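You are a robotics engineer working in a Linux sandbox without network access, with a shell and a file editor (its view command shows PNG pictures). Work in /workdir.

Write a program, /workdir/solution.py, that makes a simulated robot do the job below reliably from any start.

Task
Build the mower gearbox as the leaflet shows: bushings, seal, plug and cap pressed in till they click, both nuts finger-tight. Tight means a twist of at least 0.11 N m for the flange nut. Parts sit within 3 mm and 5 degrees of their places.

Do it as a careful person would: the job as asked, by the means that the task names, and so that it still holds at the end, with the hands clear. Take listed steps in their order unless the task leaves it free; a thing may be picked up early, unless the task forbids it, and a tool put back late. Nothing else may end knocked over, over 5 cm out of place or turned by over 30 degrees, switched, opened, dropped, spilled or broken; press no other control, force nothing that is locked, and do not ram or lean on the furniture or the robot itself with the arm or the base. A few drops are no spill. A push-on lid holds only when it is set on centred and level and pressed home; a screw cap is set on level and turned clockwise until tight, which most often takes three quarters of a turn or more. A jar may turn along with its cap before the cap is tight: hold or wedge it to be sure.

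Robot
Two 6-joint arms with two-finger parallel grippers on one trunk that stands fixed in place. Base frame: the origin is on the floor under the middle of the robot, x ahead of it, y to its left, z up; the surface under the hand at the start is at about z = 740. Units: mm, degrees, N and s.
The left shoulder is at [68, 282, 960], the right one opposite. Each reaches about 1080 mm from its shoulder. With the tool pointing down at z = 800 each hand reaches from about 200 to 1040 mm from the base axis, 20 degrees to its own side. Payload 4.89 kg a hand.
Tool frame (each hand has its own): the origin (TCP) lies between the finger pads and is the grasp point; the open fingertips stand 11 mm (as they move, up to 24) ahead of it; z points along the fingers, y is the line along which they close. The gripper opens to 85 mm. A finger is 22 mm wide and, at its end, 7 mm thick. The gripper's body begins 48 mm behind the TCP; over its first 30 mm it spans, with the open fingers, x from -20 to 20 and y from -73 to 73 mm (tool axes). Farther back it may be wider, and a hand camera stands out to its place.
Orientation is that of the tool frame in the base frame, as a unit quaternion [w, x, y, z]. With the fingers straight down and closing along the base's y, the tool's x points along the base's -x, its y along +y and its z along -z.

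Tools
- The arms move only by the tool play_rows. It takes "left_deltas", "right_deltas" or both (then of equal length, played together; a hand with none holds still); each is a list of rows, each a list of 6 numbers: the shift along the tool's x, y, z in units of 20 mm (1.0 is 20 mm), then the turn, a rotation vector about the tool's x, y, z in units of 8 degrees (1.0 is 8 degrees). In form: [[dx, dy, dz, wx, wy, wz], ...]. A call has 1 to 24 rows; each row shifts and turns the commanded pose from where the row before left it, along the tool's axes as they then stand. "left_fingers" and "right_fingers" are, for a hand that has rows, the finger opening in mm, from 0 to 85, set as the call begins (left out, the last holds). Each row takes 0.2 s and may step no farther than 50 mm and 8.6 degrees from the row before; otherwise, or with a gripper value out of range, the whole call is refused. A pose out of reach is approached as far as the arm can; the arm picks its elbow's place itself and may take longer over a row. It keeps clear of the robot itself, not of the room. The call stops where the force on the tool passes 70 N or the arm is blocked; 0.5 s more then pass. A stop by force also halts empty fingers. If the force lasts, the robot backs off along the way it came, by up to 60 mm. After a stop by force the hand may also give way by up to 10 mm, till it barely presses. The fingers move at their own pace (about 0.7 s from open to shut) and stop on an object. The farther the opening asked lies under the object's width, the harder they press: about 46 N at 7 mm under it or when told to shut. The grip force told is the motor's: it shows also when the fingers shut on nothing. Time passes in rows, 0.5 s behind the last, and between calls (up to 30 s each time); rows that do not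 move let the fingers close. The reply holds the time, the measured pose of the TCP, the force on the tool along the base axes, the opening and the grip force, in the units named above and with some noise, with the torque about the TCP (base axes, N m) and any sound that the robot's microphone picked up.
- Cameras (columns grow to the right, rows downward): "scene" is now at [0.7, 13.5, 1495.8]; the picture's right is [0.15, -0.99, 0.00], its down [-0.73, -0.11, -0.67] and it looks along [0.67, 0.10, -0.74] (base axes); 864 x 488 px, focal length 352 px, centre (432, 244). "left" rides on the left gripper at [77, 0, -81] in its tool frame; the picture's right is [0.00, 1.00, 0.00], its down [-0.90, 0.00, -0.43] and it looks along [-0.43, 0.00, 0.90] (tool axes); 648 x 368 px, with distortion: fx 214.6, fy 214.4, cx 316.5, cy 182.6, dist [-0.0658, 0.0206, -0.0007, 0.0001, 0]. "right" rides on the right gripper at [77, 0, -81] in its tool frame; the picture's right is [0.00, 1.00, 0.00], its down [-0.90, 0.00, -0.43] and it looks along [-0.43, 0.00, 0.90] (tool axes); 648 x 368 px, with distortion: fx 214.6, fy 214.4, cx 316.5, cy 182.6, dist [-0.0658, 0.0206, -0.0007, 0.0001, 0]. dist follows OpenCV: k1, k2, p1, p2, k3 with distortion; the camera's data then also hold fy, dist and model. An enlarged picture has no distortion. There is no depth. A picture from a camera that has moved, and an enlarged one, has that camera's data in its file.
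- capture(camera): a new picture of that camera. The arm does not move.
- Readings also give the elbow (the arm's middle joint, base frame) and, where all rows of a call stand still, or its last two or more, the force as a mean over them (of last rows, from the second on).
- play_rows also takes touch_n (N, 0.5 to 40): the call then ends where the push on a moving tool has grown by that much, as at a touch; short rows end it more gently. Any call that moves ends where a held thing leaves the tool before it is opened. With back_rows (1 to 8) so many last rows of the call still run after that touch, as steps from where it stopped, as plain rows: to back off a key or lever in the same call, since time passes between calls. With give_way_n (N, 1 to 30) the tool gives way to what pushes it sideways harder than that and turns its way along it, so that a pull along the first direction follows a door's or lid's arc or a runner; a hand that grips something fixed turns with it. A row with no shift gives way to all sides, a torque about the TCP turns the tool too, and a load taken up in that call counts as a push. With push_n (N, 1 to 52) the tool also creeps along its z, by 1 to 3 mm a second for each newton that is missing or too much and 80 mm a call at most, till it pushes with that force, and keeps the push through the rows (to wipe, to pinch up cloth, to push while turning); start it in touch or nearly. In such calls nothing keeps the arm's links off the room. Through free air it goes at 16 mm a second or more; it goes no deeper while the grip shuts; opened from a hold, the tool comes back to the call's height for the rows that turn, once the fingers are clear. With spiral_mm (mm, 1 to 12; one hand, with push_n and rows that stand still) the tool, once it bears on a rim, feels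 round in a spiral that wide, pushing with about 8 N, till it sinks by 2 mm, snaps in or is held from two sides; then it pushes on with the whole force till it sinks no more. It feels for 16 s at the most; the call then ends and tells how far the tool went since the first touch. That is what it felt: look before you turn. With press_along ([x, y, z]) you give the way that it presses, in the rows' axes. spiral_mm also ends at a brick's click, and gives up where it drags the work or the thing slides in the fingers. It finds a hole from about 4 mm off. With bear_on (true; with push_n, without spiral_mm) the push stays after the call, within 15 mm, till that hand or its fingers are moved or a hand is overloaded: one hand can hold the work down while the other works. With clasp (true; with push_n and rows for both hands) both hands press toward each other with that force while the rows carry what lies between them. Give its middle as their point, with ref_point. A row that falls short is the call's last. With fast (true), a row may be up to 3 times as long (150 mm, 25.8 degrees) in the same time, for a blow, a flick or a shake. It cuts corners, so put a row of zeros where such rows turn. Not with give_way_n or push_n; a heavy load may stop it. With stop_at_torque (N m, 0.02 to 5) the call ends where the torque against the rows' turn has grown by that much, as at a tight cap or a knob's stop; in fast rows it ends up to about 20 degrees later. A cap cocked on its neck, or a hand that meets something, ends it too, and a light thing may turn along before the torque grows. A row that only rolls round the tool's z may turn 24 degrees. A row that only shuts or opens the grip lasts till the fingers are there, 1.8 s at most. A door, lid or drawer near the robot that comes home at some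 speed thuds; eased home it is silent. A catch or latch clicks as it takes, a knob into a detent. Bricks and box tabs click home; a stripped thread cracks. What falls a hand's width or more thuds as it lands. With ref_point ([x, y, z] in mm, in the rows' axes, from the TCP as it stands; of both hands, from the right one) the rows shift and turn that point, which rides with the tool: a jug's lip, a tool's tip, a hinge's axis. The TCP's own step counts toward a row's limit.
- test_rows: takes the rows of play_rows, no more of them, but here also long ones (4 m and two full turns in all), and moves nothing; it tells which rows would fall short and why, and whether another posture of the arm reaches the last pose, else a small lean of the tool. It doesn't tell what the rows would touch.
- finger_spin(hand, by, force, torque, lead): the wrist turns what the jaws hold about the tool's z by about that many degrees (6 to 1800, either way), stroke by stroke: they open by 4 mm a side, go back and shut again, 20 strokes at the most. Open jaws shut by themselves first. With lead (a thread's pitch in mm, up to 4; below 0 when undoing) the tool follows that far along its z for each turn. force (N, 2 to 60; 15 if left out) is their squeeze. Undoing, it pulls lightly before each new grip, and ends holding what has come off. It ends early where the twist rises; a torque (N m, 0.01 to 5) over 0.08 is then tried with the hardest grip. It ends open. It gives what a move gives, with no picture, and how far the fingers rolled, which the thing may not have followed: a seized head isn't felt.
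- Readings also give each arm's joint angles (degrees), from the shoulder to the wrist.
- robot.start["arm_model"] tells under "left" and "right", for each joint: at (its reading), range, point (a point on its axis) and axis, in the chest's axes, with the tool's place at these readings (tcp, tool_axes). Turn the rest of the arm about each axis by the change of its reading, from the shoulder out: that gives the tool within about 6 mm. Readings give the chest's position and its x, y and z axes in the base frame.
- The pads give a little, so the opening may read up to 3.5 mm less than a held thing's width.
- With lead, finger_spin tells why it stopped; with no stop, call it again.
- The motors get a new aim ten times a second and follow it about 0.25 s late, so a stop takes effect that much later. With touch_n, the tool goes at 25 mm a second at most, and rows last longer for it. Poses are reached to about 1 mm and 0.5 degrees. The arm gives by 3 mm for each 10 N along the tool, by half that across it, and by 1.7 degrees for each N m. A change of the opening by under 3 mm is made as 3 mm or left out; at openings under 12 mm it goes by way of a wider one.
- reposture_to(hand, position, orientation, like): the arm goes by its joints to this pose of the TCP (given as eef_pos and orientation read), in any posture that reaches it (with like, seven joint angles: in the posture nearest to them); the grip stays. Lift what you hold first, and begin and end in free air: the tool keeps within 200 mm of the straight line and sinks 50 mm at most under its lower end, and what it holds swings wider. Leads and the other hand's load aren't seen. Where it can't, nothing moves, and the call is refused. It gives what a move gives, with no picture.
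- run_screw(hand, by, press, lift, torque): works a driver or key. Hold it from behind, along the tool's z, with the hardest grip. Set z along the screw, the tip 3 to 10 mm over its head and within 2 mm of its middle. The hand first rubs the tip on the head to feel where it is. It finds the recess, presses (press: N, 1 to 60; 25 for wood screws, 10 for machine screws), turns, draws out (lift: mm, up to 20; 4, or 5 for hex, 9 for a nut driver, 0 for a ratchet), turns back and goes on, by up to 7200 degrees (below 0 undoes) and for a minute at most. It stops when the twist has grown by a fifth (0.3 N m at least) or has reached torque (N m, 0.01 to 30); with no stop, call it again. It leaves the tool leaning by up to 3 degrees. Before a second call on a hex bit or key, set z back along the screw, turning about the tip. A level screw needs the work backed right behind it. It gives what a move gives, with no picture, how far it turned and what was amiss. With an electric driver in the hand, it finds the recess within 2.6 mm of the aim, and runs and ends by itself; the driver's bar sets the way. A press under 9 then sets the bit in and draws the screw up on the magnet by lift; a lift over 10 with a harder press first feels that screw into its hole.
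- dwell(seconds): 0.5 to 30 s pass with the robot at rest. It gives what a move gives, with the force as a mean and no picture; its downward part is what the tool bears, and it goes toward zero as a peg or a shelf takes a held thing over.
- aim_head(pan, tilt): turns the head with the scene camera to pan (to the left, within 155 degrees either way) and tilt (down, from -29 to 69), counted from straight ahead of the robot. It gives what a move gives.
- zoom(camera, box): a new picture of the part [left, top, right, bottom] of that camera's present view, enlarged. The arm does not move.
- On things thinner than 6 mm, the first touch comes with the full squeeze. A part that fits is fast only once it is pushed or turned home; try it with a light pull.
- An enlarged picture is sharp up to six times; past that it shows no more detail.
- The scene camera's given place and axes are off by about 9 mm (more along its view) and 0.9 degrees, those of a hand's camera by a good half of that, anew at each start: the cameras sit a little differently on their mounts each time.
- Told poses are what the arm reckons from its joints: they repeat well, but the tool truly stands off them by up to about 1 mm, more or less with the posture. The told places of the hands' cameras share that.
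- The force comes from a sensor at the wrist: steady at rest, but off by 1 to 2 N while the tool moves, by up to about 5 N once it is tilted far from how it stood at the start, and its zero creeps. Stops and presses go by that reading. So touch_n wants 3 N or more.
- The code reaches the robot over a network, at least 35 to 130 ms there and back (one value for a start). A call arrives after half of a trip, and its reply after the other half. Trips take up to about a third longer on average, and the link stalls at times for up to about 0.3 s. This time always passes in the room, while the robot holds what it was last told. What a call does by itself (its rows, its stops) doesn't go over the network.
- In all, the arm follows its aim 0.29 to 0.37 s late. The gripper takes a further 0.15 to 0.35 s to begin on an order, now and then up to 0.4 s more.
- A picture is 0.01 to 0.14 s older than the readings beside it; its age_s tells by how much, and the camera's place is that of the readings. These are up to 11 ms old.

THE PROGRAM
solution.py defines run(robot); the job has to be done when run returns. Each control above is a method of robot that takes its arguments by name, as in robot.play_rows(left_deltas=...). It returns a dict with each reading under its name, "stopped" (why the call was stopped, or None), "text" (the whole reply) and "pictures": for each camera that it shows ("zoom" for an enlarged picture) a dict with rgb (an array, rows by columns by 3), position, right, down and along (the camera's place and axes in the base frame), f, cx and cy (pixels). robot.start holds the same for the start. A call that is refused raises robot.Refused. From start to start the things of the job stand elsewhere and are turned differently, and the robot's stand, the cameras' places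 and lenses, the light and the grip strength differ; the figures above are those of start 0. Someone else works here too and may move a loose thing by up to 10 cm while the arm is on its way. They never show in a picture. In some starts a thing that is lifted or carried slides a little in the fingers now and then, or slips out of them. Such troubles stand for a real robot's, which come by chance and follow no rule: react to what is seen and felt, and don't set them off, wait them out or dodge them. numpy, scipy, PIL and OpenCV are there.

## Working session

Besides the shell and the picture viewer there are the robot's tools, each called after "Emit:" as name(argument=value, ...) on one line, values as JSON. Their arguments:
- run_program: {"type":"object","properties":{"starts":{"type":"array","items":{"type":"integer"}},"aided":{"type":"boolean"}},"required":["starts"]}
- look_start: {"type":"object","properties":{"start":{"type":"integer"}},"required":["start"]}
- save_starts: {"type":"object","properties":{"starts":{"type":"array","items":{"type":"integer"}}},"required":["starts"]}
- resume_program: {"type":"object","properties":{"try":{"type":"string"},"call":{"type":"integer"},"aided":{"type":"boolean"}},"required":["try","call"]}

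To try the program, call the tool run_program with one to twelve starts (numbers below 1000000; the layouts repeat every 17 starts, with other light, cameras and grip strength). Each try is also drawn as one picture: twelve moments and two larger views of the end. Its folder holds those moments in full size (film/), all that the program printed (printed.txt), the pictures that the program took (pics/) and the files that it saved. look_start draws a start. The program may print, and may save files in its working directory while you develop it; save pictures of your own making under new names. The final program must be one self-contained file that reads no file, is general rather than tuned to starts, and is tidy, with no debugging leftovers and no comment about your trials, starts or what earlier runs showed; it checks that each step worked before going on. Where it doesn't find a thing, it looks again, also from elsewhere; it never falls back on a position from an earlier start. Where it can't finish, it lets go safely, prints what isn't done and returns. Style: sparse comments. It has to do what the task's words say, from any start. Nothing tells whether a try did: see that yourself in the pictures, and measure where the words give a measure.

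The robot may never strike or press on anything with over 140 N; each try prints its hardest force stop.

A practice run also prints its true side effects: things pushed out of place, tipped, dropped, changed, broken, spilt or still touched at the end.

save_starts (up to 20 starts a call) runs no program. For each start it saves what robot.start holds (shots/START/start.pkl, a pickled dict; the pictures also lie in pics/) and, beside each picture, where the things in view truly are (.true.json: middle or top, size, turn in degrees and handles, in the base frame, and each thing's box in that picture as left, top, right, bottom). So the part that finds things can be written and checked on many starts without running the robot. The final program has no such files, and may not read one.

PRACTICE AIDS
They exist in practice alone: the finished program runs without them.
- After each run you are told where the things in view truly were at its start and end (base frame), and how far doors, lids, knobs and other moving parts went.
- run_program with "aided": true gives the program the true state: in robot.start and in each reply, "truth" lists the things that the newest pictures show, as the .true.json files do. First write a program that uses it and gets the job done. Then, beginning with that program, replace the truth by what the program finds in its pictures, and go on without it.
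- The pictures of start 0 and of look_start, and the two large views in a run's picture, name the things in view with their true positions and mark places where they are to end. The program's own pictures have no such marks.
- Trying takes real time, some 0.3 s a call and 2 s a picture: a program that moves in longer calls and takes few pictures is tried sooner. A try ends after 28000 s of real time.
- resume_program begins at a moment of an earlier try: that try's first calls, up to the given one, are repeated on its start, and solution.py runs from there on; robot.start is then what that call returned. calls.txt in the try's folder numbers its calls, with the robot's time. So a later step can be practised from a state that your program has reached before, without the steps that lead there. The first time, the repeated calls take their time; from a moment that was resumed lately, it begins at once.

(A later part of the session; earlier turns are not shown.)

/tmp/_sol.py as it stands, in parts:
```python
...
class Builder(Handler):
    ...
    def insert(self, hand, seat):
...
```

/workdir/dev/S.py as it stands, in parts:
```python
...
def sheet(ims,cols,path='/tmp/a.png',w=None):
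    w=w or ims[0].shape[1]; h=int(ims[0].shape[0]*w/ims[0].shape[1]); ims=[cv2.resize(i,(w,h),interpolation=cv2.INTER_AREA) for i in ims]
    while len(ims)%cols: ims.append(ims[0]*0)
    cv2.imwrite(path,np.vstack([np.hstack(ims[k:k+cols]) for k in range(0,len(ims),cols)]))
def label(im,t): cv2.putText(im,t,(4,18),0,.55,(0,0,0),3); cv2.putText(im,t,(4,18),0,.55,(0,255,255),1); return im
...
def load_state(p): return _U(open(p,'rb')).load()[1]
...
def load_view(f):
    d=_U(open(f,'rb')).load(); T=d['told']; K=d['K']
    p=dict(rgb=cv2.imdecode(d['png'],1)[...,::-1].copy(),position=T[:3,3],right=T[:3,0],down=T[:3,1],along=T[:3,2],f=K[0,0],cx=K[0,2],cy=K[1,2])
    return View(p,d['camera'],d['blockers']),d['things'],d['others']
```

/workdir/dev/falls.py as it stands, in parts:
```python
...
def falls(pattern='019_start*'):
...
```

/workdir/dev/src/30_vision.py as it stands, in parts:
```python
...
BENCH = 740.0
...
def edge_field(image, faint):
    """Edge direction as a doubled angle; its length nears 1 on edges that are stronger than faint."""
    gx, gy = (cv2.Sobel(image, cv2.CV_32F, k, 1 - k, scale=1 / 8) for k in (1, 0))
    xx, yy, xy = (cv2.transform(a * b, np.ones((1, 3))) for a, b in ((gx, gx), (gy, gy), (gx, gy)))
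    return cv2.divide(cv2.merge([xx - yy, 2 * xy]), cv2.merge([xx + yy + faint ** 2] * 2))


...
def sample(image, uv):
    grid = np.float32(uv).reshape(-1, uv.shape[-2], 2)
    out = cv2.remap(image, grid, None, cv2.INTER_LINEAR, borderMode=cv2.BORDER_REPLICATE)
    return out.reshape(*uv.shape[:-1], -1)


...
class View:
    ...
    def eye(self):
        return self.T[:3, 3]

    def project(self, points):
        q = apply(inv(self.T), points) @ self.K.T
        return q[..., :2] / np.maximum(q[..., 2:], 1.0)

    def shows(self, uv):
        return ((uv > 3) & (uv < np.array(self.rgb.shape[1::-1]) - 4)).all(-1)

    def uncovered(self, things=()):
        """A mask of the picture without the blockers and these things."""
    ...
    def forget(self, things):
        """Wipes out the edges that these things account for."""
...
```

```bash
cd /workdir/dev; ls; cat falls.py; echo ------; cat /tmp/t4.py; echo ------; cat /tmp/t2.py; echo -----; cat S.py; echo ----; cat devhooks.py; echo ----; cat tail_run.py; echo ----; cat tail_drop.py; echo; cat build.py; cat dry.py
```

```text
S.py
build.py
devhooks.py
dry.py
falls.py
fitcase.py
fitparts.py
ins.py
lf.sh
lg.sh
lib0.py
meas.py
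mos.py
src
src_019
src_draft
sub.py
tail_drop.py
tail_phys.py
tail_run.py
tail_survey.py
tail_x.py
import sys; sys.path.insert(0,'/workdir/dev')
from S import *
import re,ast,os
def falls(pattern='019_start*'):
    out=[]
    for d in sorted(glob.glob('/workdir/runs/'+pattern)):
        cur=None
        for l in open(d+'/log.txt'):
            if l.startswith('DROP'): cur=dict(dir=d,wide=[],near=[],line=l); 
            m=re.match(r'TRUE (\d+) (\w+) ([a-z ]+) (None|\{.*)',l)
            if m:
                if not cur['wide'] and not cur['near']: out.append(cur)
                cur['name']=m[3]; cur['shape']={s.name:s for s in (COVER,*KIT)}[m[3]]; cur['true']=ast.literal_eval(m[4]); cur[m[2]].append(f'{d}/v/{int(m[1]):03d}_{m[2]}.pkl')
    return out
if __name__=='__main__':
    F=falls()
    for name in sys.argv[1:]:
        ims=[]
        for k,f in enumerate(F):
            if f['name'].startswith(name):
                for p in f['near']:
                    v,_,_=load_view(p); im=v.rgb[...,::-1].copy(); h,w=im.shape[:2]; im=im[:,max(0,(w-h)//2-20):(w+h)//2+20]
                    ims.append(label(cv2.resize(im,(380,340)),f"{k} {f['name'][:6]} t{f['true']['tilt']}"))
        sheet(ims,4,f'/tmp/f_{name}.png')
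    print(len(F),[(k,f['name'][:6],f['true'] and f['true']['tilt']) for k,f in enumerate(F)])
------
import sys; sys.path.insert(0,'/workdir/dev')
from falls import *
F=falls(); ims=[]
sel=[int(a) for a in sys.argv[1:]]
for k,f in enumerate(F):
    if not f['true'] or (sel and k not in sel): continue
    vs=[load_view(p) for p in f['wide']]; others=vs[0][2]; vs=[v[0] for v in vs]; tr=f['true']; c=np.array(tr['centre'],float)
    B=load_state(f['dir']+'/state_-1.pkl').bench; B.clutter=cv2.dilate(cv2.medianBlur(B.covered,3),np.ones((3,3))); B.rack=[t for t in others if t.shape is RACK][0]
    P=np.array([float(x) for x in re.search(r'at=\[([^\]]*)\]',f['line'])[1].split()])
    t0=time.time(); out=B.strays(vs,f['shape'],P-220,P+220,others); out.sort(key=lambda h:-h[0])
    out=[h for h in out if not any(overlap(h[1],o) for o in others if o.shape in KIT)]
    prev=[np.array(g['true']['centre']) for g in F[:k] if g['dir']==f['dir'] and g['true']]
    good=[(m,t) for m,t in out if norm(t.middle[:2]-c[:2])<8+f['shape'].size/3]; bad=[(m,t) for m,t in out if norm(t.middle[:2]-c[:2])>=8+f['shape'].size and not any(norm(t.middle[:2]-q[:2])<40 for q in prev)]
    g=good[0] if good else (0,None); b=bad[0] if bad else (0,None)
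    d=lambda h: '%.2f t%3.0f z%2.0f'%(h[0],lean(h[1].T),h[1].skin()[:,2].min()-740) if h[1] else '-'
    print(k,f['name'][:6],tr['tilt'],d(g),'| bad',d(b),'%.0fs'%(time.time()-t0),'<<<<' if g[0]<max(b[0],.55) else '')
    if sel:
        for v in vs: ims.append(label(draw(v,[b[1]] if b[1] else [],col=(0,0,255),im=draw(v,[g[1]] if g[1] else [])),str(k)))
if sel: sheet(ims,2,w=800)
------
import sys; sys.path.insert(0,'/workdir/dev')
from falls import *
import S; FOUND=S.FOUND=[]
F=falls(); ims=[]; rng=np.random.default_rng(0)
sel=[int(a) for a in sys.argv[1:]]
for k,f in enumerate(F):
    if not f['near'] or (sel and k not in sel): continue
    vs=[load_view(p) for p in f['near']]; others=vs[0][2]; vs=[v[0] for v in vs]; tr=f['true']; c=np.array(tr['centre'],float)
    t0=time.time(); s,th=make_out_lie(f['shape'],vs,c+rng.normal(0,3,3),(0,8,16,24) if k==21 else (0,))
    def differs(a,b):
        d=a.T[:3,2]@b.T[:3,2]; d=abs(d) if a.shape in REVERSIBLE else d
        return d<0.95 or norm(a.middle-b.middle)>3
    second=max([x for x,t in FOUND if differs(t,th)],default=0)
    print(k,f['name'][:6],tr['tilt'],'%.2f/%.2f'%(s,second),'%.0f'%lean(th.T),'%.1f'%norm(th.middle-c-(0,0,vs[0].camera.bench-740)),'%.0fs'%(time.time()-t0),'<<<<' if abs(lean(th.T)-tr['tilt'])>4 or norm(th.middle-c)>4 else '')
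    for v in vs:
        im=draw(v,[th]); h,w=im.shape[:2]; im=im[:,max(0,(w-h)//2-20):(w+h)//2+20]; ims.append(label(cv2.resize(im,(380,340)),f"{k} {s:.2f}"))
sheet(ims,min(len(ims),4))
-----
import sys,pickle,glob,json,time; sys.path.insert(0,'/workdir/dev')
from build import source
open('/tmp/_sol.py','w').write(source())
exec(compile(source(),'/tmp/_sol.py','exec'))
np.set_printoptions(suppress=True,precision=2,linewidth=200)
def draw(view,things,others=(),sc=1,col=(0,255,0),im=None):
    if im is None: im=cv2.resize(view.rgb[...,::-1],None,fx=sc,fy=sc,interpolation=cv2.INTER_CUBIC).copy()
    for t in things:
        for q in view.trace(t,others)[1]: cv2.circle(im,tuple((((q+.5)*sc-.5)*16).astype(int).tolist()),12,col,-1,cv2.LINE_AA,4)
    return im
def sheet(ims,cols,path='/tmp/a.png',w=None):
    w=w or ims[0].shape[1]; h=int(ims[0].shape[0]*w/ims[0].shape[1]); ims=[cv2.resize(i,(w,h),interpolation=cv2.INTER_AREA) for i in ims]
    while len(ims)%cols: ims.append(ims[0]*0)
    cv2.imwrite(path,np.vstack([np.hstack(ims[k:k+cols]) for k in range(0,len(ims),cols)]))
def label(im,t): cv2.putText(im,t,(4,18),0,.55,(0,0,0),3); cv2.putText(im,t,(4,18),0,.55,(0,255,255),1); return im
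NAMES={'gear case':CASE,'gear cover':COVER,'bronze bushing':BUSHING,'input shaft':INPUT,'idler shaft':IDLER,'cluster gear':CLUSTER,'output gear':OUTPUT,'dowel pin':DOWEL,'flange nut':NUT,'vent plug':PLUG,'oil seal':SEAL,'drive pulley':PULLEY,'push cap':CAP}
def truth(start):
    out=[]
    for f in glob.glob(f'/workdir/shots/{start%17}/pics/*.true.json'):
        for t in json.load(open(f))['things']:
            if not any(o['name']==t['name'] and o['centre']==t['centre'] for o in out): out.append(t)
    return out
def view_of(r,fix,w=85): return View(r,fix,[Thing(Shape('g',[],boxes=gripper_boxes(w)[3:]),r['tcp'])])
def load_survey(d):
    o=pickle.load(open(d+'/survey.pkl','rb')); fix={h:Camera() for h in ('left','right')}; V={}; info={}
    for h in fix:
        n,T,raws=o[h+'_cal']; sh={'case':CASE,'cover':COVER}[n]; vs=[view_of(r,fix[h]) for r in raws]; th=Thing(sh,T)
        q=calibrate(th,vs)
        info[h]=(th,q,vs); V[h]=[view_of(r,fix[h]) for r in o['tiles'][h]]
    return o,fix,V,info
class _U(pickle.Unpickler):
    def persistent_load(s,k): return None if k=='robot' else globals()[k]
    def find_class(s,m,n): return globals()[n] if n in globals() and not m.startswith(('numpy','builtins')) else super().find_class(m,n)
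def load_state(p): return _U(open(p,'rb')).load()[1]
def note(*a): print('   ',*a)
def bench_map(job,sc=3):
    B=job.bench; im=np.dstack([B.wood*90+B.sure*25,B.wood*90+B.sure*25,B.wood*90+B.covered*40]).astype('u1')
    for p in B.strangers: ij=np.int32((p[:2]-LOW)/CELL+.5); im[ij[0],ij[1]]=(0,(p[2]>830)*160,min(120+p[2]-740,255))
    im=cv2.resize(im,None,fx=sc,fy=sc,interpolation=cv2.INTER_NEAREST)
    for t in job.things(): ij=np.clip(np.int32((t.skin()[:,:2]-LOW)/CELL*sc+.5),0,np.array(im.shape[:2])-1); im[ij[:,0],ij[:,1]]=(0,255,0)
    return np.ascontiguousarray(im[::-1,::-1])
def pic(f):
    j=json.load(open(f+'.json')); j['rgb']=cv2.imread(f+'.png')[...,::-1].copy(); return j
MOUNT=move(77,0,-81); MOUNT[:3,:3]=np.c_[[0,1,0],[-0.9011,0,-0.4336],[-0.4336,0,0.9011]]
def view_file(f,cam,w=85):
    p=pic(f); return View(p,cam,[Thing(Shape('g',[],boxes=gripper_boxes(w)[3:]),told_pose(p)@inv(MOUNT))])
def zooms(d): return [f[:-4] for f in sorted(glob.glob(d+'/pics/*_zoom.png'))]
def scan_views(d):
    z=zooms(d)[:16]; cams=[Camera(),Camera()]
    return [[view_file(f,cams[k]) for f in z[k::2]] for k in (0,1)]
def show(*a): pass
def load_view(f):
    d=_U(open(f,'rb')).load(); T=d['told']; K=d['K']
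    p=dict(rgb=cv2.imdecode(d['png'],1)[...,::-1].copy(),position=T[:3,3],right=T[:3,0],down=T[:3,1],along=T[:3,2],f=K[0,0],cx=K[0,2],cy=K[1,2])
    return View(p,d['camera'],d['blockers']),d['things'],d['others']
----

import pickle, time, os, traceback
np.set_printoptions(suppress=True, precision=2, linewidth=250)
LOG = open('log.txt', 'w', buffering=1)
def note(*a):
    LOG.write('      ' + ' '.join('%.2f' % x if isinstance(x, (float, np.floating)) else str(x) for x in a) + '\n')
class Spy:
    def __init__(s, robot, n=0): s.r, s.n, s.start, s.Refused, s.t0 = robot, n, robot.start, robot.Refused, time.time(); s.truth = robot.start.get('truth')
    def __getattr__(s, name):
        def f(**k):
            s.n += 1; r = getattr(s.r, name)(**k); s.truth = r.get('truth', s.truth)
            if name not in ('zoom', 'capture'):
                o = ' '.join(f"{a}={len(b) if a.endswith('deltas') else round(b, 1) if isinstance(b, float) else b}" for a, b in k.items()).replace('_deltas', '')
                hs = [h for h in ('left', 'right') if h + '_deltas' in k or k.get('hand') == h]
                st = ' '.join(f"{r[h + '_eef_pos']} F{r[h + '_ft_force']} w{r[h + '_gripper_width']}" for h in hs)
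                extra = [l for l in r['text'].split('\n') if not l.startswith(('time', 'left_', 'right_', 'left joints', 'right joints', 'chest', 'head pan'))]
                LOG.write(f"#{s.n} t={r.get('time')} r={time.time()-s.t0:.0f} {name.replace('play_rows', '')} {o} {st} {' | '.join(extra).replace('the force on the tool changed by as much as was asked; the commanded pose now lies on the row' + chr(39) + 's line, as far along as the tool got', 'TOUCH')}\n")
            return r
        return f
class P(pickle.Pickler):
    def persistent_id(s, o):
        if isinstance(o, Spy): return 'robot'
        if isinstance(o, (type, Shape, Grip)):
            for k, v in globals().items():
                if v is o: return k
class U(pickle.Unpickler):
    def persistent_load(s, k): return s.robot if k == 'robot' else globals()[k]
def save(job, tag):
    n = job.rig.robot.n
    P(open(f'state_{tag}.pkl', 'wb')).dump((n, job)); LOG.write(f'=== state {tag} at call {n}\n')
def load(spy, path):
    u = U(open(path, 'rb')); u.robot = spy; spy.n, job = u.load(); return job
def show(tag, view, things, others=()):
    """dev: overlay picture and everything needed to refit offline"""
    os.makedirs('v', exist_ok=True); n = len(os.listdir('v')) // 2
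    im = np.ascontiguousarray(view.rgb[..., ::-1]).copy(); raw = cv2.imencode('.png', im)[1]
    for t in things:
        for q in view.trace(t, others)[1]: cv2.circle(im, tuple((q * 16).astype(int).tolist()), 10, (0, 255, 0), -1, cv2.LINE_AA, 4)
    cv2.imwrite(f'v/{n:03d}_{tag}.jpg', im)
    P(open(f'v/{n:03d}_{tag}.pkl', 'wb')).dump(dict(png=raw, told=view.told, K=view.K, camera=view.camera, blockers=view.blockers, things=list(things), others=list(others)))
    note('view', n, tag)

CENTRES = [(576,249),(770,197),(855,-20),(608,101),(688,-42),(695,50),(425,143),(637,73),(865,212),(700,-37),(914,2),(527,94),(694,74),(534,37),(825,48),(584,-87),(656,57)]
def layout(robot):
    t = robot.start.get('truth') or []; t = t['things'] if isinstance(t, dict) else t
    for x in t:
        if x['name'] == 'gear case': return int(norm(np.subtract(CENTRES, x['centre'][:2]), axis=1).argmin())
----
RESUME, LAST = None, 99
_Builder = Builder
def run(robot):
    import resource
    spy = Spy(robot); first = -1
    if RESUME: job = load(spy, RESUME[0]); first = RESUME[1]
    else: job = Builder(spy); job.persist(job.explore)
    try:
        if first < 0: save(job, -1); job.persist(job.bring_case)
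        for k, seat in enumerate(LEAFLET):
            if k < first: continue
            save(job, k); note('mem', resource.getrusage(0).ru_maxrss // 1024, 'cpu', time.process_time())
            if k == LAST: return
            job.persist(job.install, seat)
        print('The gearbox is built.')
    except Trouble as t: print('Stopped', len(job.done), t)
    except Exception: print(traceback.format_exc()); note(traceback.format_exc()); return
    try: job.persist(job.withdraw)
    except Trouble as t: print('not clear', t)
    print('troubles:', [l.strip()[8:70] for l in open('log.txt') if 'TROUBLE' in l][:10])
----
_full = run
def run(robot):
    if layout(robot) not in DROPS: return _full(robot)
    spy = Spy(robot); job = Builder(spy); job.persist(job.explore); save(job, -1)
    rng = np.random.default_rng(int(abs(robot.start['left_eef_pos'][0]) * 10))
    NAME = {CASE: 'gear case', COVER: 'gear cover', BUSHING: 'bronze bushing', INPUT: 'input shaft', IDLER: 'idler shaft', CLUSTER: 'cluster gear', OUTPUT: 'output gear', DOWEL: 'dowel pin', NUT: 'flange nut', PLUG: 'vent plug', SEAL: 'oil seal', PULLEY: 'drive pulley', CAP: 'push cap'}
    def truths(): t = spy.truth or []; return t['things'] if isinstance(t, dict) else t
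    def record(tag, thing, view, tr):
        show(tag, view, [], job.things()); k = len(os.listdir('v')) // 2 - 1
        LOG.write(f"TRUE {k} {tag} {thing.shape.name} {tr}\n")
    def drop(thing, tilt):
        for pitch in PITCHES:
            plans = job.grasps(thing, pitch, GRIPS[thing.shape])
            if plans: break
        job.take(plans[0]); hand = plans[0].hand; real = False
        places = job.bench.free_places(Thing(PULLEY, thing.T), job.things(), 25 + 40 * (thing.shape is COVER))
        places = places[hand.spans(places, 60) & (places[:, 0] > 480) & (norm(places[:, :2] - hand.shoulder[:2], axis=1) < (640 if tilt else 800))]
        if not len(places): job.put_down(hand); return None
        P = places[rng.integers(len(places))]; yaw = hand.plane(tool(P, 0))[0]
        try:
            if tilt:
                job.travel(hand, tool(P + (0, 0, 170), yaw)); hand.go(tool(P + (0, 0, 135), yaw, tilt)); job.release(hand); hand.grip(85 if thing.shape is not COVER else 85)
                hand.go(tool(P + (0, 0, 190), yaw))
            else:
                d = turn(z=rng.uniform(0, 360))[:3, 0]; T = tool(P - 60 * d, yaw); T = above(T, BENCH + CRUISE - hand.lowest(T))
                job.travel(hand, T); hand.load = None
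                job.rig.play({hand: hand.rows([move(*135 * d) @ T, None])}, hand.opening + 14); hand.aim = hand.pose
        except Trouble as t:
            note('TROUBLE', t); real = True; hand.aim = hand.pose; P = np.r_[hand.pose[:2, 3], BENCH]
            if hand.load and hand.opening > hand.width - 1.2: job.release(hand)
            hand.load = None
        tr, views = None, []
        for aside in (-70, 70):
            point = P + (0, aside, 0); job.look_at(hand, point, 0, 330, 0, 6)
            views.append(hand.snap([point + (a, b, 0) for a in (-135, 135) for b in (-170, 170)], 0))
            for t in truths():
                if t['name'] == NAME[thing.shape] and not any(o.shape is thing.shape and norm(o.middle[:2] - t['centre'][:2]) < 8 for o in job.bench.loose) and not any(norm(np.subtract(t['centre'], c)) < 3 for c in FALLEN): tr = t
        LOG.write(f"DROP {thing.shape.name} tilt={tilt} real={real} at={P[:2]} {tr}\n")
        if tr and tr['tilt'] < 5 and tr['foot_top_z'][0] < 742:
            thing.T = move(*tr['centre'][:2], BENCH) @ turn(z=tr['yaw']); job.bench.loose.append(thing); return True
        for v in views: record('wide', thing, v, tr)
        if tr:
            FALLEN.append(tr['centre'])
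            for a in (-50, 50):
                job.look_at(hand, np.array(tr['centre']), yaw + a, 200, 0, 20); v = hand.snap([np.array(tr['centre'])], thing.shape.height / 2 + thing.shape.radius / 2 + 14); record('near', thing, v, tr)
        job.bench.chart(views, job.things())
        return False
    FALLEN = []
    things = list(job.bench.loose); rng.shuffle(things)
    for thing in things:
        if job.rig.reply['time'] > 1000: break
        for tilt in [0, 0] + [int(rng.choice([70, 95, 115]))] * 2 * (thing.shape is not COVER):
            try:
                if not drop(thing, tilt): break
            except Exception:
                note(traceback.format_exc()[-300:])
                for h in job.hands:
                    h.aim = h.pose
                    if h.load: job.release(h)
                break
    for h in job.hands: job.park(h)

import sys,glob
def source(*tails):
    s=''.join(open(f).read() for f in sorted(glob.glob('/workdir/dev/src/*.py')))
    return s+''.join(('\n'+t+'\n') if '=' in t else open('/workdir/dev/'+t+'.py').read() for t in tails)
if __name__=='__main__':
    s=source(*sys.argv[1:]); compile(s,'solution.py','exec')
    open('/workdir/solution.py','w').write(s); print(len(s.splitlines()),'lines')
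"""Dry run of the planner: no pictures, no physics."""
exec(open('/workdir/dev/S.py').read())
import os
VERB=False; LOGS=[]
def note(*a):
    LOGS.append(a)
    if VERB: print('     ',*[round(x,1) if isinstance(x,float) else x for x in a])
class Fake:
    class Refused(Exception): pass
    def __init__(s,n):
        s.start=pickle.load(open(f'/workdir/shots/{n}/start.pkl','rb')); s.t=0; s.obj={}; s.calls=0; s.state=dict(s.start); s.job=None; s.worst=[]; s.pics=0
    def pose(s,h):
        T=move(*s.state[h+'_eef_pos']); T[:3,:3]=Rotation.from_quat(np.roll(s.state[h+'_orientation'],-1)).as_matrix(); return T
    def set(s,h,T): s.state[h+'_eef_pos']=T[:3,3].tolist(); s.state[h+'_orientation']=np.roll(Rotation.from_matrix(T[:3,:3]).as_quat(),1).tolist()
    def reply(s,stopped=None): s.calls+=1; s.t+=.62; return dict(s.state,text='heard: snap',stopped=stopped)
    def play_rows(s,**k):
        for hand in s.job.hands:
            h=hand.name
            if h+'_fingers' in k:
                w=k[h+'_fingers']; o=s.obj.get(h,0)
                if w>o+1: s.obj[h]=o=0
                s.state[h+'_gripper_width']=max(w,o)
            T=s.pose(h)
            for r in k.get(h+'_deltas',[]):
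                v=np.array(r)*[20,20,20,8,8,8]; assert norm(v[:3])<=50 and norm(v[3:])<=8.6,v
                T=T@screw(v)
                if norm(v)>0: s.watch(hand,T)
            s.set(h,T)
        s.t+=.2*max(len(k.get(h+'_deltas',[])) for h in('left','right'))
        return s.reply()
    def watch(s,hand,T):
        job=s.job; p=T[:3,3]
        if hand.stretch(T)>812 or hand.stretch(T)<230 or abs(hand.roll(T))>172: s.worst.append(('reach',round(hand.stretch(T)),round(hand.roll(T)),s.tag))
        if job.case is None: return
        others=[t for t in job.things(hand.load,*job.near)]
        cloud=np.vstack([s.leaflet]+[t.skin() for t in others if norm(t.place[:2]-p[:2])<330])
        c=clearance(T,s.state[hand.name+'_gripper_width'],cloud)
        if c<0.4: s.worst.append(('hit',round(c,1),s.tag,p.round().tolist()))
        if hand.load:
            L=T@hand.hold; q=apply(inv(L),cloud); sh=hand.load.shape
            if sh in KIT and norm(L[:2,3]-job.case.place[:2])>95 and ((norm(q[:,:2],axis=1)<sh.radius+2)&(q[:,2]>-3)&(q[:,2]<sh.height)).any(): s.worst.append(('load',s.tag,p.round().tolist()))
    def finger_spin(s,hand,**k): T=s.pose(hand); s.set(hand,above(T,-2)); s.t+=150; return s.reply('torque asked')
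class NoView:
    blockers=[]
class Dry(Builder):
    near=()
    def inspect(s,hand,thing,yaw,fingers=None):
        s.look_at(hand,apply(thing.T,(0,0,min(thing.shape.height,50))),yaw,235,0,6*(thing.shape not in KIT),fingers); s.rig.robot.obj[hand.name]=0
    def measure_gearbox(s,hand): pass
    def measure_load(s,hand): pass
    def take(s,plan):
        s.near=(plan.thing,); s.want=plan.grip.width; super().take(plan); s.want=0; s.near=()
    def put_down(s,hand): s.near=(hand.load,); super().put_down(hand); s.near=()
    def insert(s,hand,seat): s.near=(hand.load,); super().insert(hand,seat)
    def look_again(s,e): note('look again'); s.doubt=None
_grip=Hand.grip
def grip(h,o):
    job=h.rig.robot.job
    if getattr(job,'want',0) and o<job.want: h.rig.robot.obj[h.name]=job.want
    _grip(h,o)
Hand.grip=grip
def lower(h,goal,force,beyond=6,step=3): h.rig.play({h:h.rows([(goal,step),None,None])}); h.rig.robot.t+=.6; return 0.
Hand.lower=lower
def snap(h,*a): h.rig.robot.t+=.3; h.rig.robot.pics+=1; return NoView()
Hand.snap=snap
def fit(*a,**k): return 1
def fit_best(*a,**k): return 1
def phases(t): return []
def world(n,job):
    B=job.bench; tr=truth(n); byname={s.name:s for s in (CASE,COVER,*KIT)}
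    idler=[t for t in tr if t['name']=='idler shaft'][0]['centre']
    leaf=np.array([(idler[0]+105+s*.5,idler[1]+y,740+s*.866) for s in range(0,298,8) for y in range(-105,106,8)])
    job.rig.robot.leaflet=leaf
    if os.path.exists(f'/tmp/bench{n}.pkl'):
        cT,loose,rT,B.covered,B.wood,B.sure,B.strangers=pickle.load(open(f'/tmp/bench{n}.pkl','rb'))
        job.case=Thing(CASE,cT); B.loose=[Thing(byname[a],T) for a,T in loose]; B.rack=Thing(RACK,rT)
        if n==10:
            [t for t in B.loose if t.shape is INPUT][0].T=move(1060,240,740)
            B.strangers=B.strangers[norm(B.strangers[:,:2]-(1060,240),axis=1)>1]
    else:
        for t in tr:
            th=Thing(NAMES[t['name']],move(*t['centre'][:2],t['foot_top_z'][0])@turn(z=t['yaw']))
            if th.shape is CASE: job.case=th
            else: B.loose.append(th)
        B.rack=Thing(RACK,move(idler[0]-25,idler[1],740)); B.strangers=leaf
        paint(B.sure,np.vstack([t.skin() for t in job.things()]),60,1); paint(B.covered,leaf,2,1)
        for sh in KIT:
            if sum(t.shape is sh for t in B.loose)<KIT[sh][0]:
                th=Thing(sh,move(700,0,740)); P=B.free_places(th,job.things(),30); th.T=move(*P[len(P)//2]); B.loose.append(th)
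    for t in job.things(): t.T=above(t.T,(746 if t.place[2]>743.5 else 740)-t.place[2])
def dry(n):
    LOGS.clear(); r=Fake(n); job=r.job=Dry(r); world(n,job); t0=time.time(); r.tag='case'
    try:
        for h in job.hands: job.park(h)
        job.persist(job.bring_case)
        for seat in LEAFLET:
            r.tag=seat.shape.name; job.persist(job.install,seat)
        job.withdraw()
    except Trouble as t: print('STOP',r.tag,t)
    w={}
    for x in r.worst: w.setdefault((x[0],[y for y in x if isinstance(y,str)][1]),x)
    print(n,'sim %.0f s, calls %d, pics %d, cpu %.0f'%(r.t,r.calls,r.pics,time.time()-t0),'burden',[a[1] for a in LOGS if a[0]=='burden'],
      'down',[(a[1],a[2][:2].round().tolist()) for a in LOGS if a[0]=='put down'],'pitched',[(a[1],a[5]) for a in LOGS if a[0]=='plan' and a[5]],'trouble',[str(a[1]) for a in LOGS if a[0]=='TROUBLE'][:3],list(w.values()))
    return job
if __name__=='__main__':
    VERB='-v' in sys.argv
    for n in [int(a) for a in sys.argv[1:] if a!='-v'] or range(17): dry(n)
```

View /workdir/start0/pics/000_scene.png

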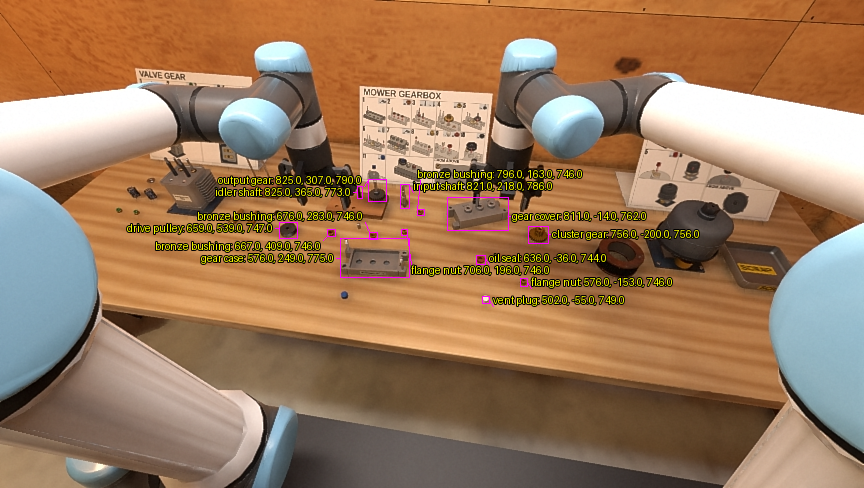

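```bash
cd /workdir/dev; cat > /tmp/t5.py <<'EOF'
import sys; sys.path.insert(0,'/workdir/dev')
from falls import *
F=falls(); ims=[]
faint=float(sys.argv[1]); sel=[int(a) for a in sys.argv[2:]]
def marks(B,views,known,count):
    total,seen=np.zeros((2,*B.clutter.shape),'f4')
    for view in views:
        view.forget(known)
        sigma=4*view.K[0,0]/(view.eye[2]-BENCH)
        mask=view.uncovered(known)
        energy=cv2.GaussianBlur(norm(edge_field(view.image,faint),axis=2)*cv2.erode(mask,np.ones((5,5))),(0,0),sigma)
        uv=view.project(B.cells+(0,0,6)); inside=view.shows(uv)&(sample(mask,uv)[...,0]>0)
        total+=inside*sample(energy,uv)[...,0]; seen+=inside
    heat=total/np.maximum(seen,1)*(1-B.clutter); out=[]; H=heat.copy()
    for _ in range(count):
        i,j=np.unravel_index(heat.argmax(),heat.shape); out.append((heat[i,j],B.cells[i,j])); cv2.circle(heat,(int(j),int(i)),6,0,-1)
    return out,H
cache={}
for k,f in enumerate(F):
    if not f['true'] or (sel and k not in sel): continue
    vs=[load_view(p) for p in f['wide']]; others=vs[0][2]; vs=[v[0] for v in vs]; tr=f['true']; c=np.array(tr['centre'],float)
    if f['dir'] not in cache: cache[f['dir']]=load_state(f['dir']+'/state_-1.pkl').bench
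    B=cache[f['dir']]; B.clutter=cv2.dilate(cv2.medianBlur(B.covered,3),np.ones((5,5)))
    out,H=marks(B,vs,others,14)
    prev=[np.array(g['true']['centre']) for g in F[:k] if g['dir']==f['dir'] and g['true']]
    good=[m for m,p in out if norm(p[:2]-c[:2])<10+f['shape'].size]
    bad=[m for m,p in out if norm(p[:2]-c[:2])>=10+f['shape'].size and not any(norm(p[:2]-q[:2])<55 for q in prev)]
    g=good[0] if good else 0
    print(k,f['name'][:6],tr['tilt'],'%.2f'%g,'rank',sum(b>g for b in bad),'bad %.2f'%max(bad,default=0),end=' | ' if k%3<2 else '\n')
    if sel:
        for v in vs:
            im=v.rgb[...,::-1].copy()
            for m,p in out: cv2.putText(im,'%.2f'%m,tuple(np.int32(v.project(p)).tolist()),0,.5,(0,255,0),2)
            ims.append(label(im,str(k)))
if sel: sheet(ims,2,w=800)
EOF
python3 /tmp/t5.py 0.07
```

```text
0 oil se 90 0.63 rank 4 bad 0.79 | 2 flange 101 0.66 rank 4 bad 0.71
3 dowel  90 0.74 rank 0 bad 0.65 | 4 output 113 0.70 rank 3 bad 0.78 | 5 bushin 180 0.77 rank 0 bad 0.68
6 idler  90 0.80 rank 0 bad 0.67 | 7 bushin 67 0.83 rank 0 bad 0.76 | 8 cluste 122 0.00 rank 10 bad 0.84
9 pulley 13 0.66 rank 4 bad 0.78 | 10 vent p 90 0.65 rank 1 bad 0.68 | 11 bushin 180 0.74 rank 1 bad 0.81
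12 input  99 0.65 rank 3 bad 0.73 | 13 flange 101 0.69 rank 0 bad 0.66 | 14 vent p 68 0.69 rank 0 bad 0.57
15 output 47 0.64 rank 0 bad 0.48 | 16 bushin 67 0.81 rank 0 bad 0.46 | 17 idler  90 0.88 rank 0 bad 0.85
18 bushin 67 0.56 rank 3 bad 0.80 | 20 dowel  90 0.73 rank 4 bad 0.78
21 input  105 0.74 rank 1 bad 0.79 | 22 dowel  90 0.75 rank 1 bad 0.82 | 23 pulley 90 0.79 rank 0 bad 0.62
24 cluste 180 0.79 rank 1 bad 0.81 | 25 idler  90 0.85 rank 0 bad 0.71 | 26 oil se 90 0.67 rank 6 bad 0.82
27 input  99 0.79 rank 0 bad 0.63 | 28 flange 101 0.74 rank 0 bad 0.59 | 29 vent p 90 0.68 rank 4 bad 0.74
30 dowel  90 0.62 rank 5 bad 0.73 | 38 idler  0 0.46 rank 4 bad 0.62
39 dowel  90 0.70 rank 3 bad 0.74 | 41 vent p 90 0.63 rank 5 bad 0.70
42 flange 101 0.70 rank 1 bad 0.78 | 43 output 113 0.71 rank 3 bad 0.84 | 44 bushin 180 0.74 rank 1 bad 0.78
52 input  99 0.79 rank 0 bad 0.76 | 53 bushin 180 0.80 rank 0 bad 0.64
54 bushin 180 0.77 rank 0 bad 0.71 | 55 oil se 90 0.66 rank 0 bad 0.57 | 57 output 113 0.67 rank 0 bad 0.44 | 58 dowel  90 0.77 rank 0 bad 0.46 | 59 bushin 180 0.75 rank 0 bad 0.68
60 cluste 123 0.64 rank 4 bad 0.74 | 61 dowel  90 0.70 rank 2 bad 0.79 | 62 idler  90 0.84 rank 0 bad 0.74
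64 vent p 180 0.63 rank 0 bad 0.48 | 
```

```bash
cd /workdir/dev; python3 /tmp/t5.py 0.07 0 8 26 43 >/dev/null
```

```text
(no output)
```

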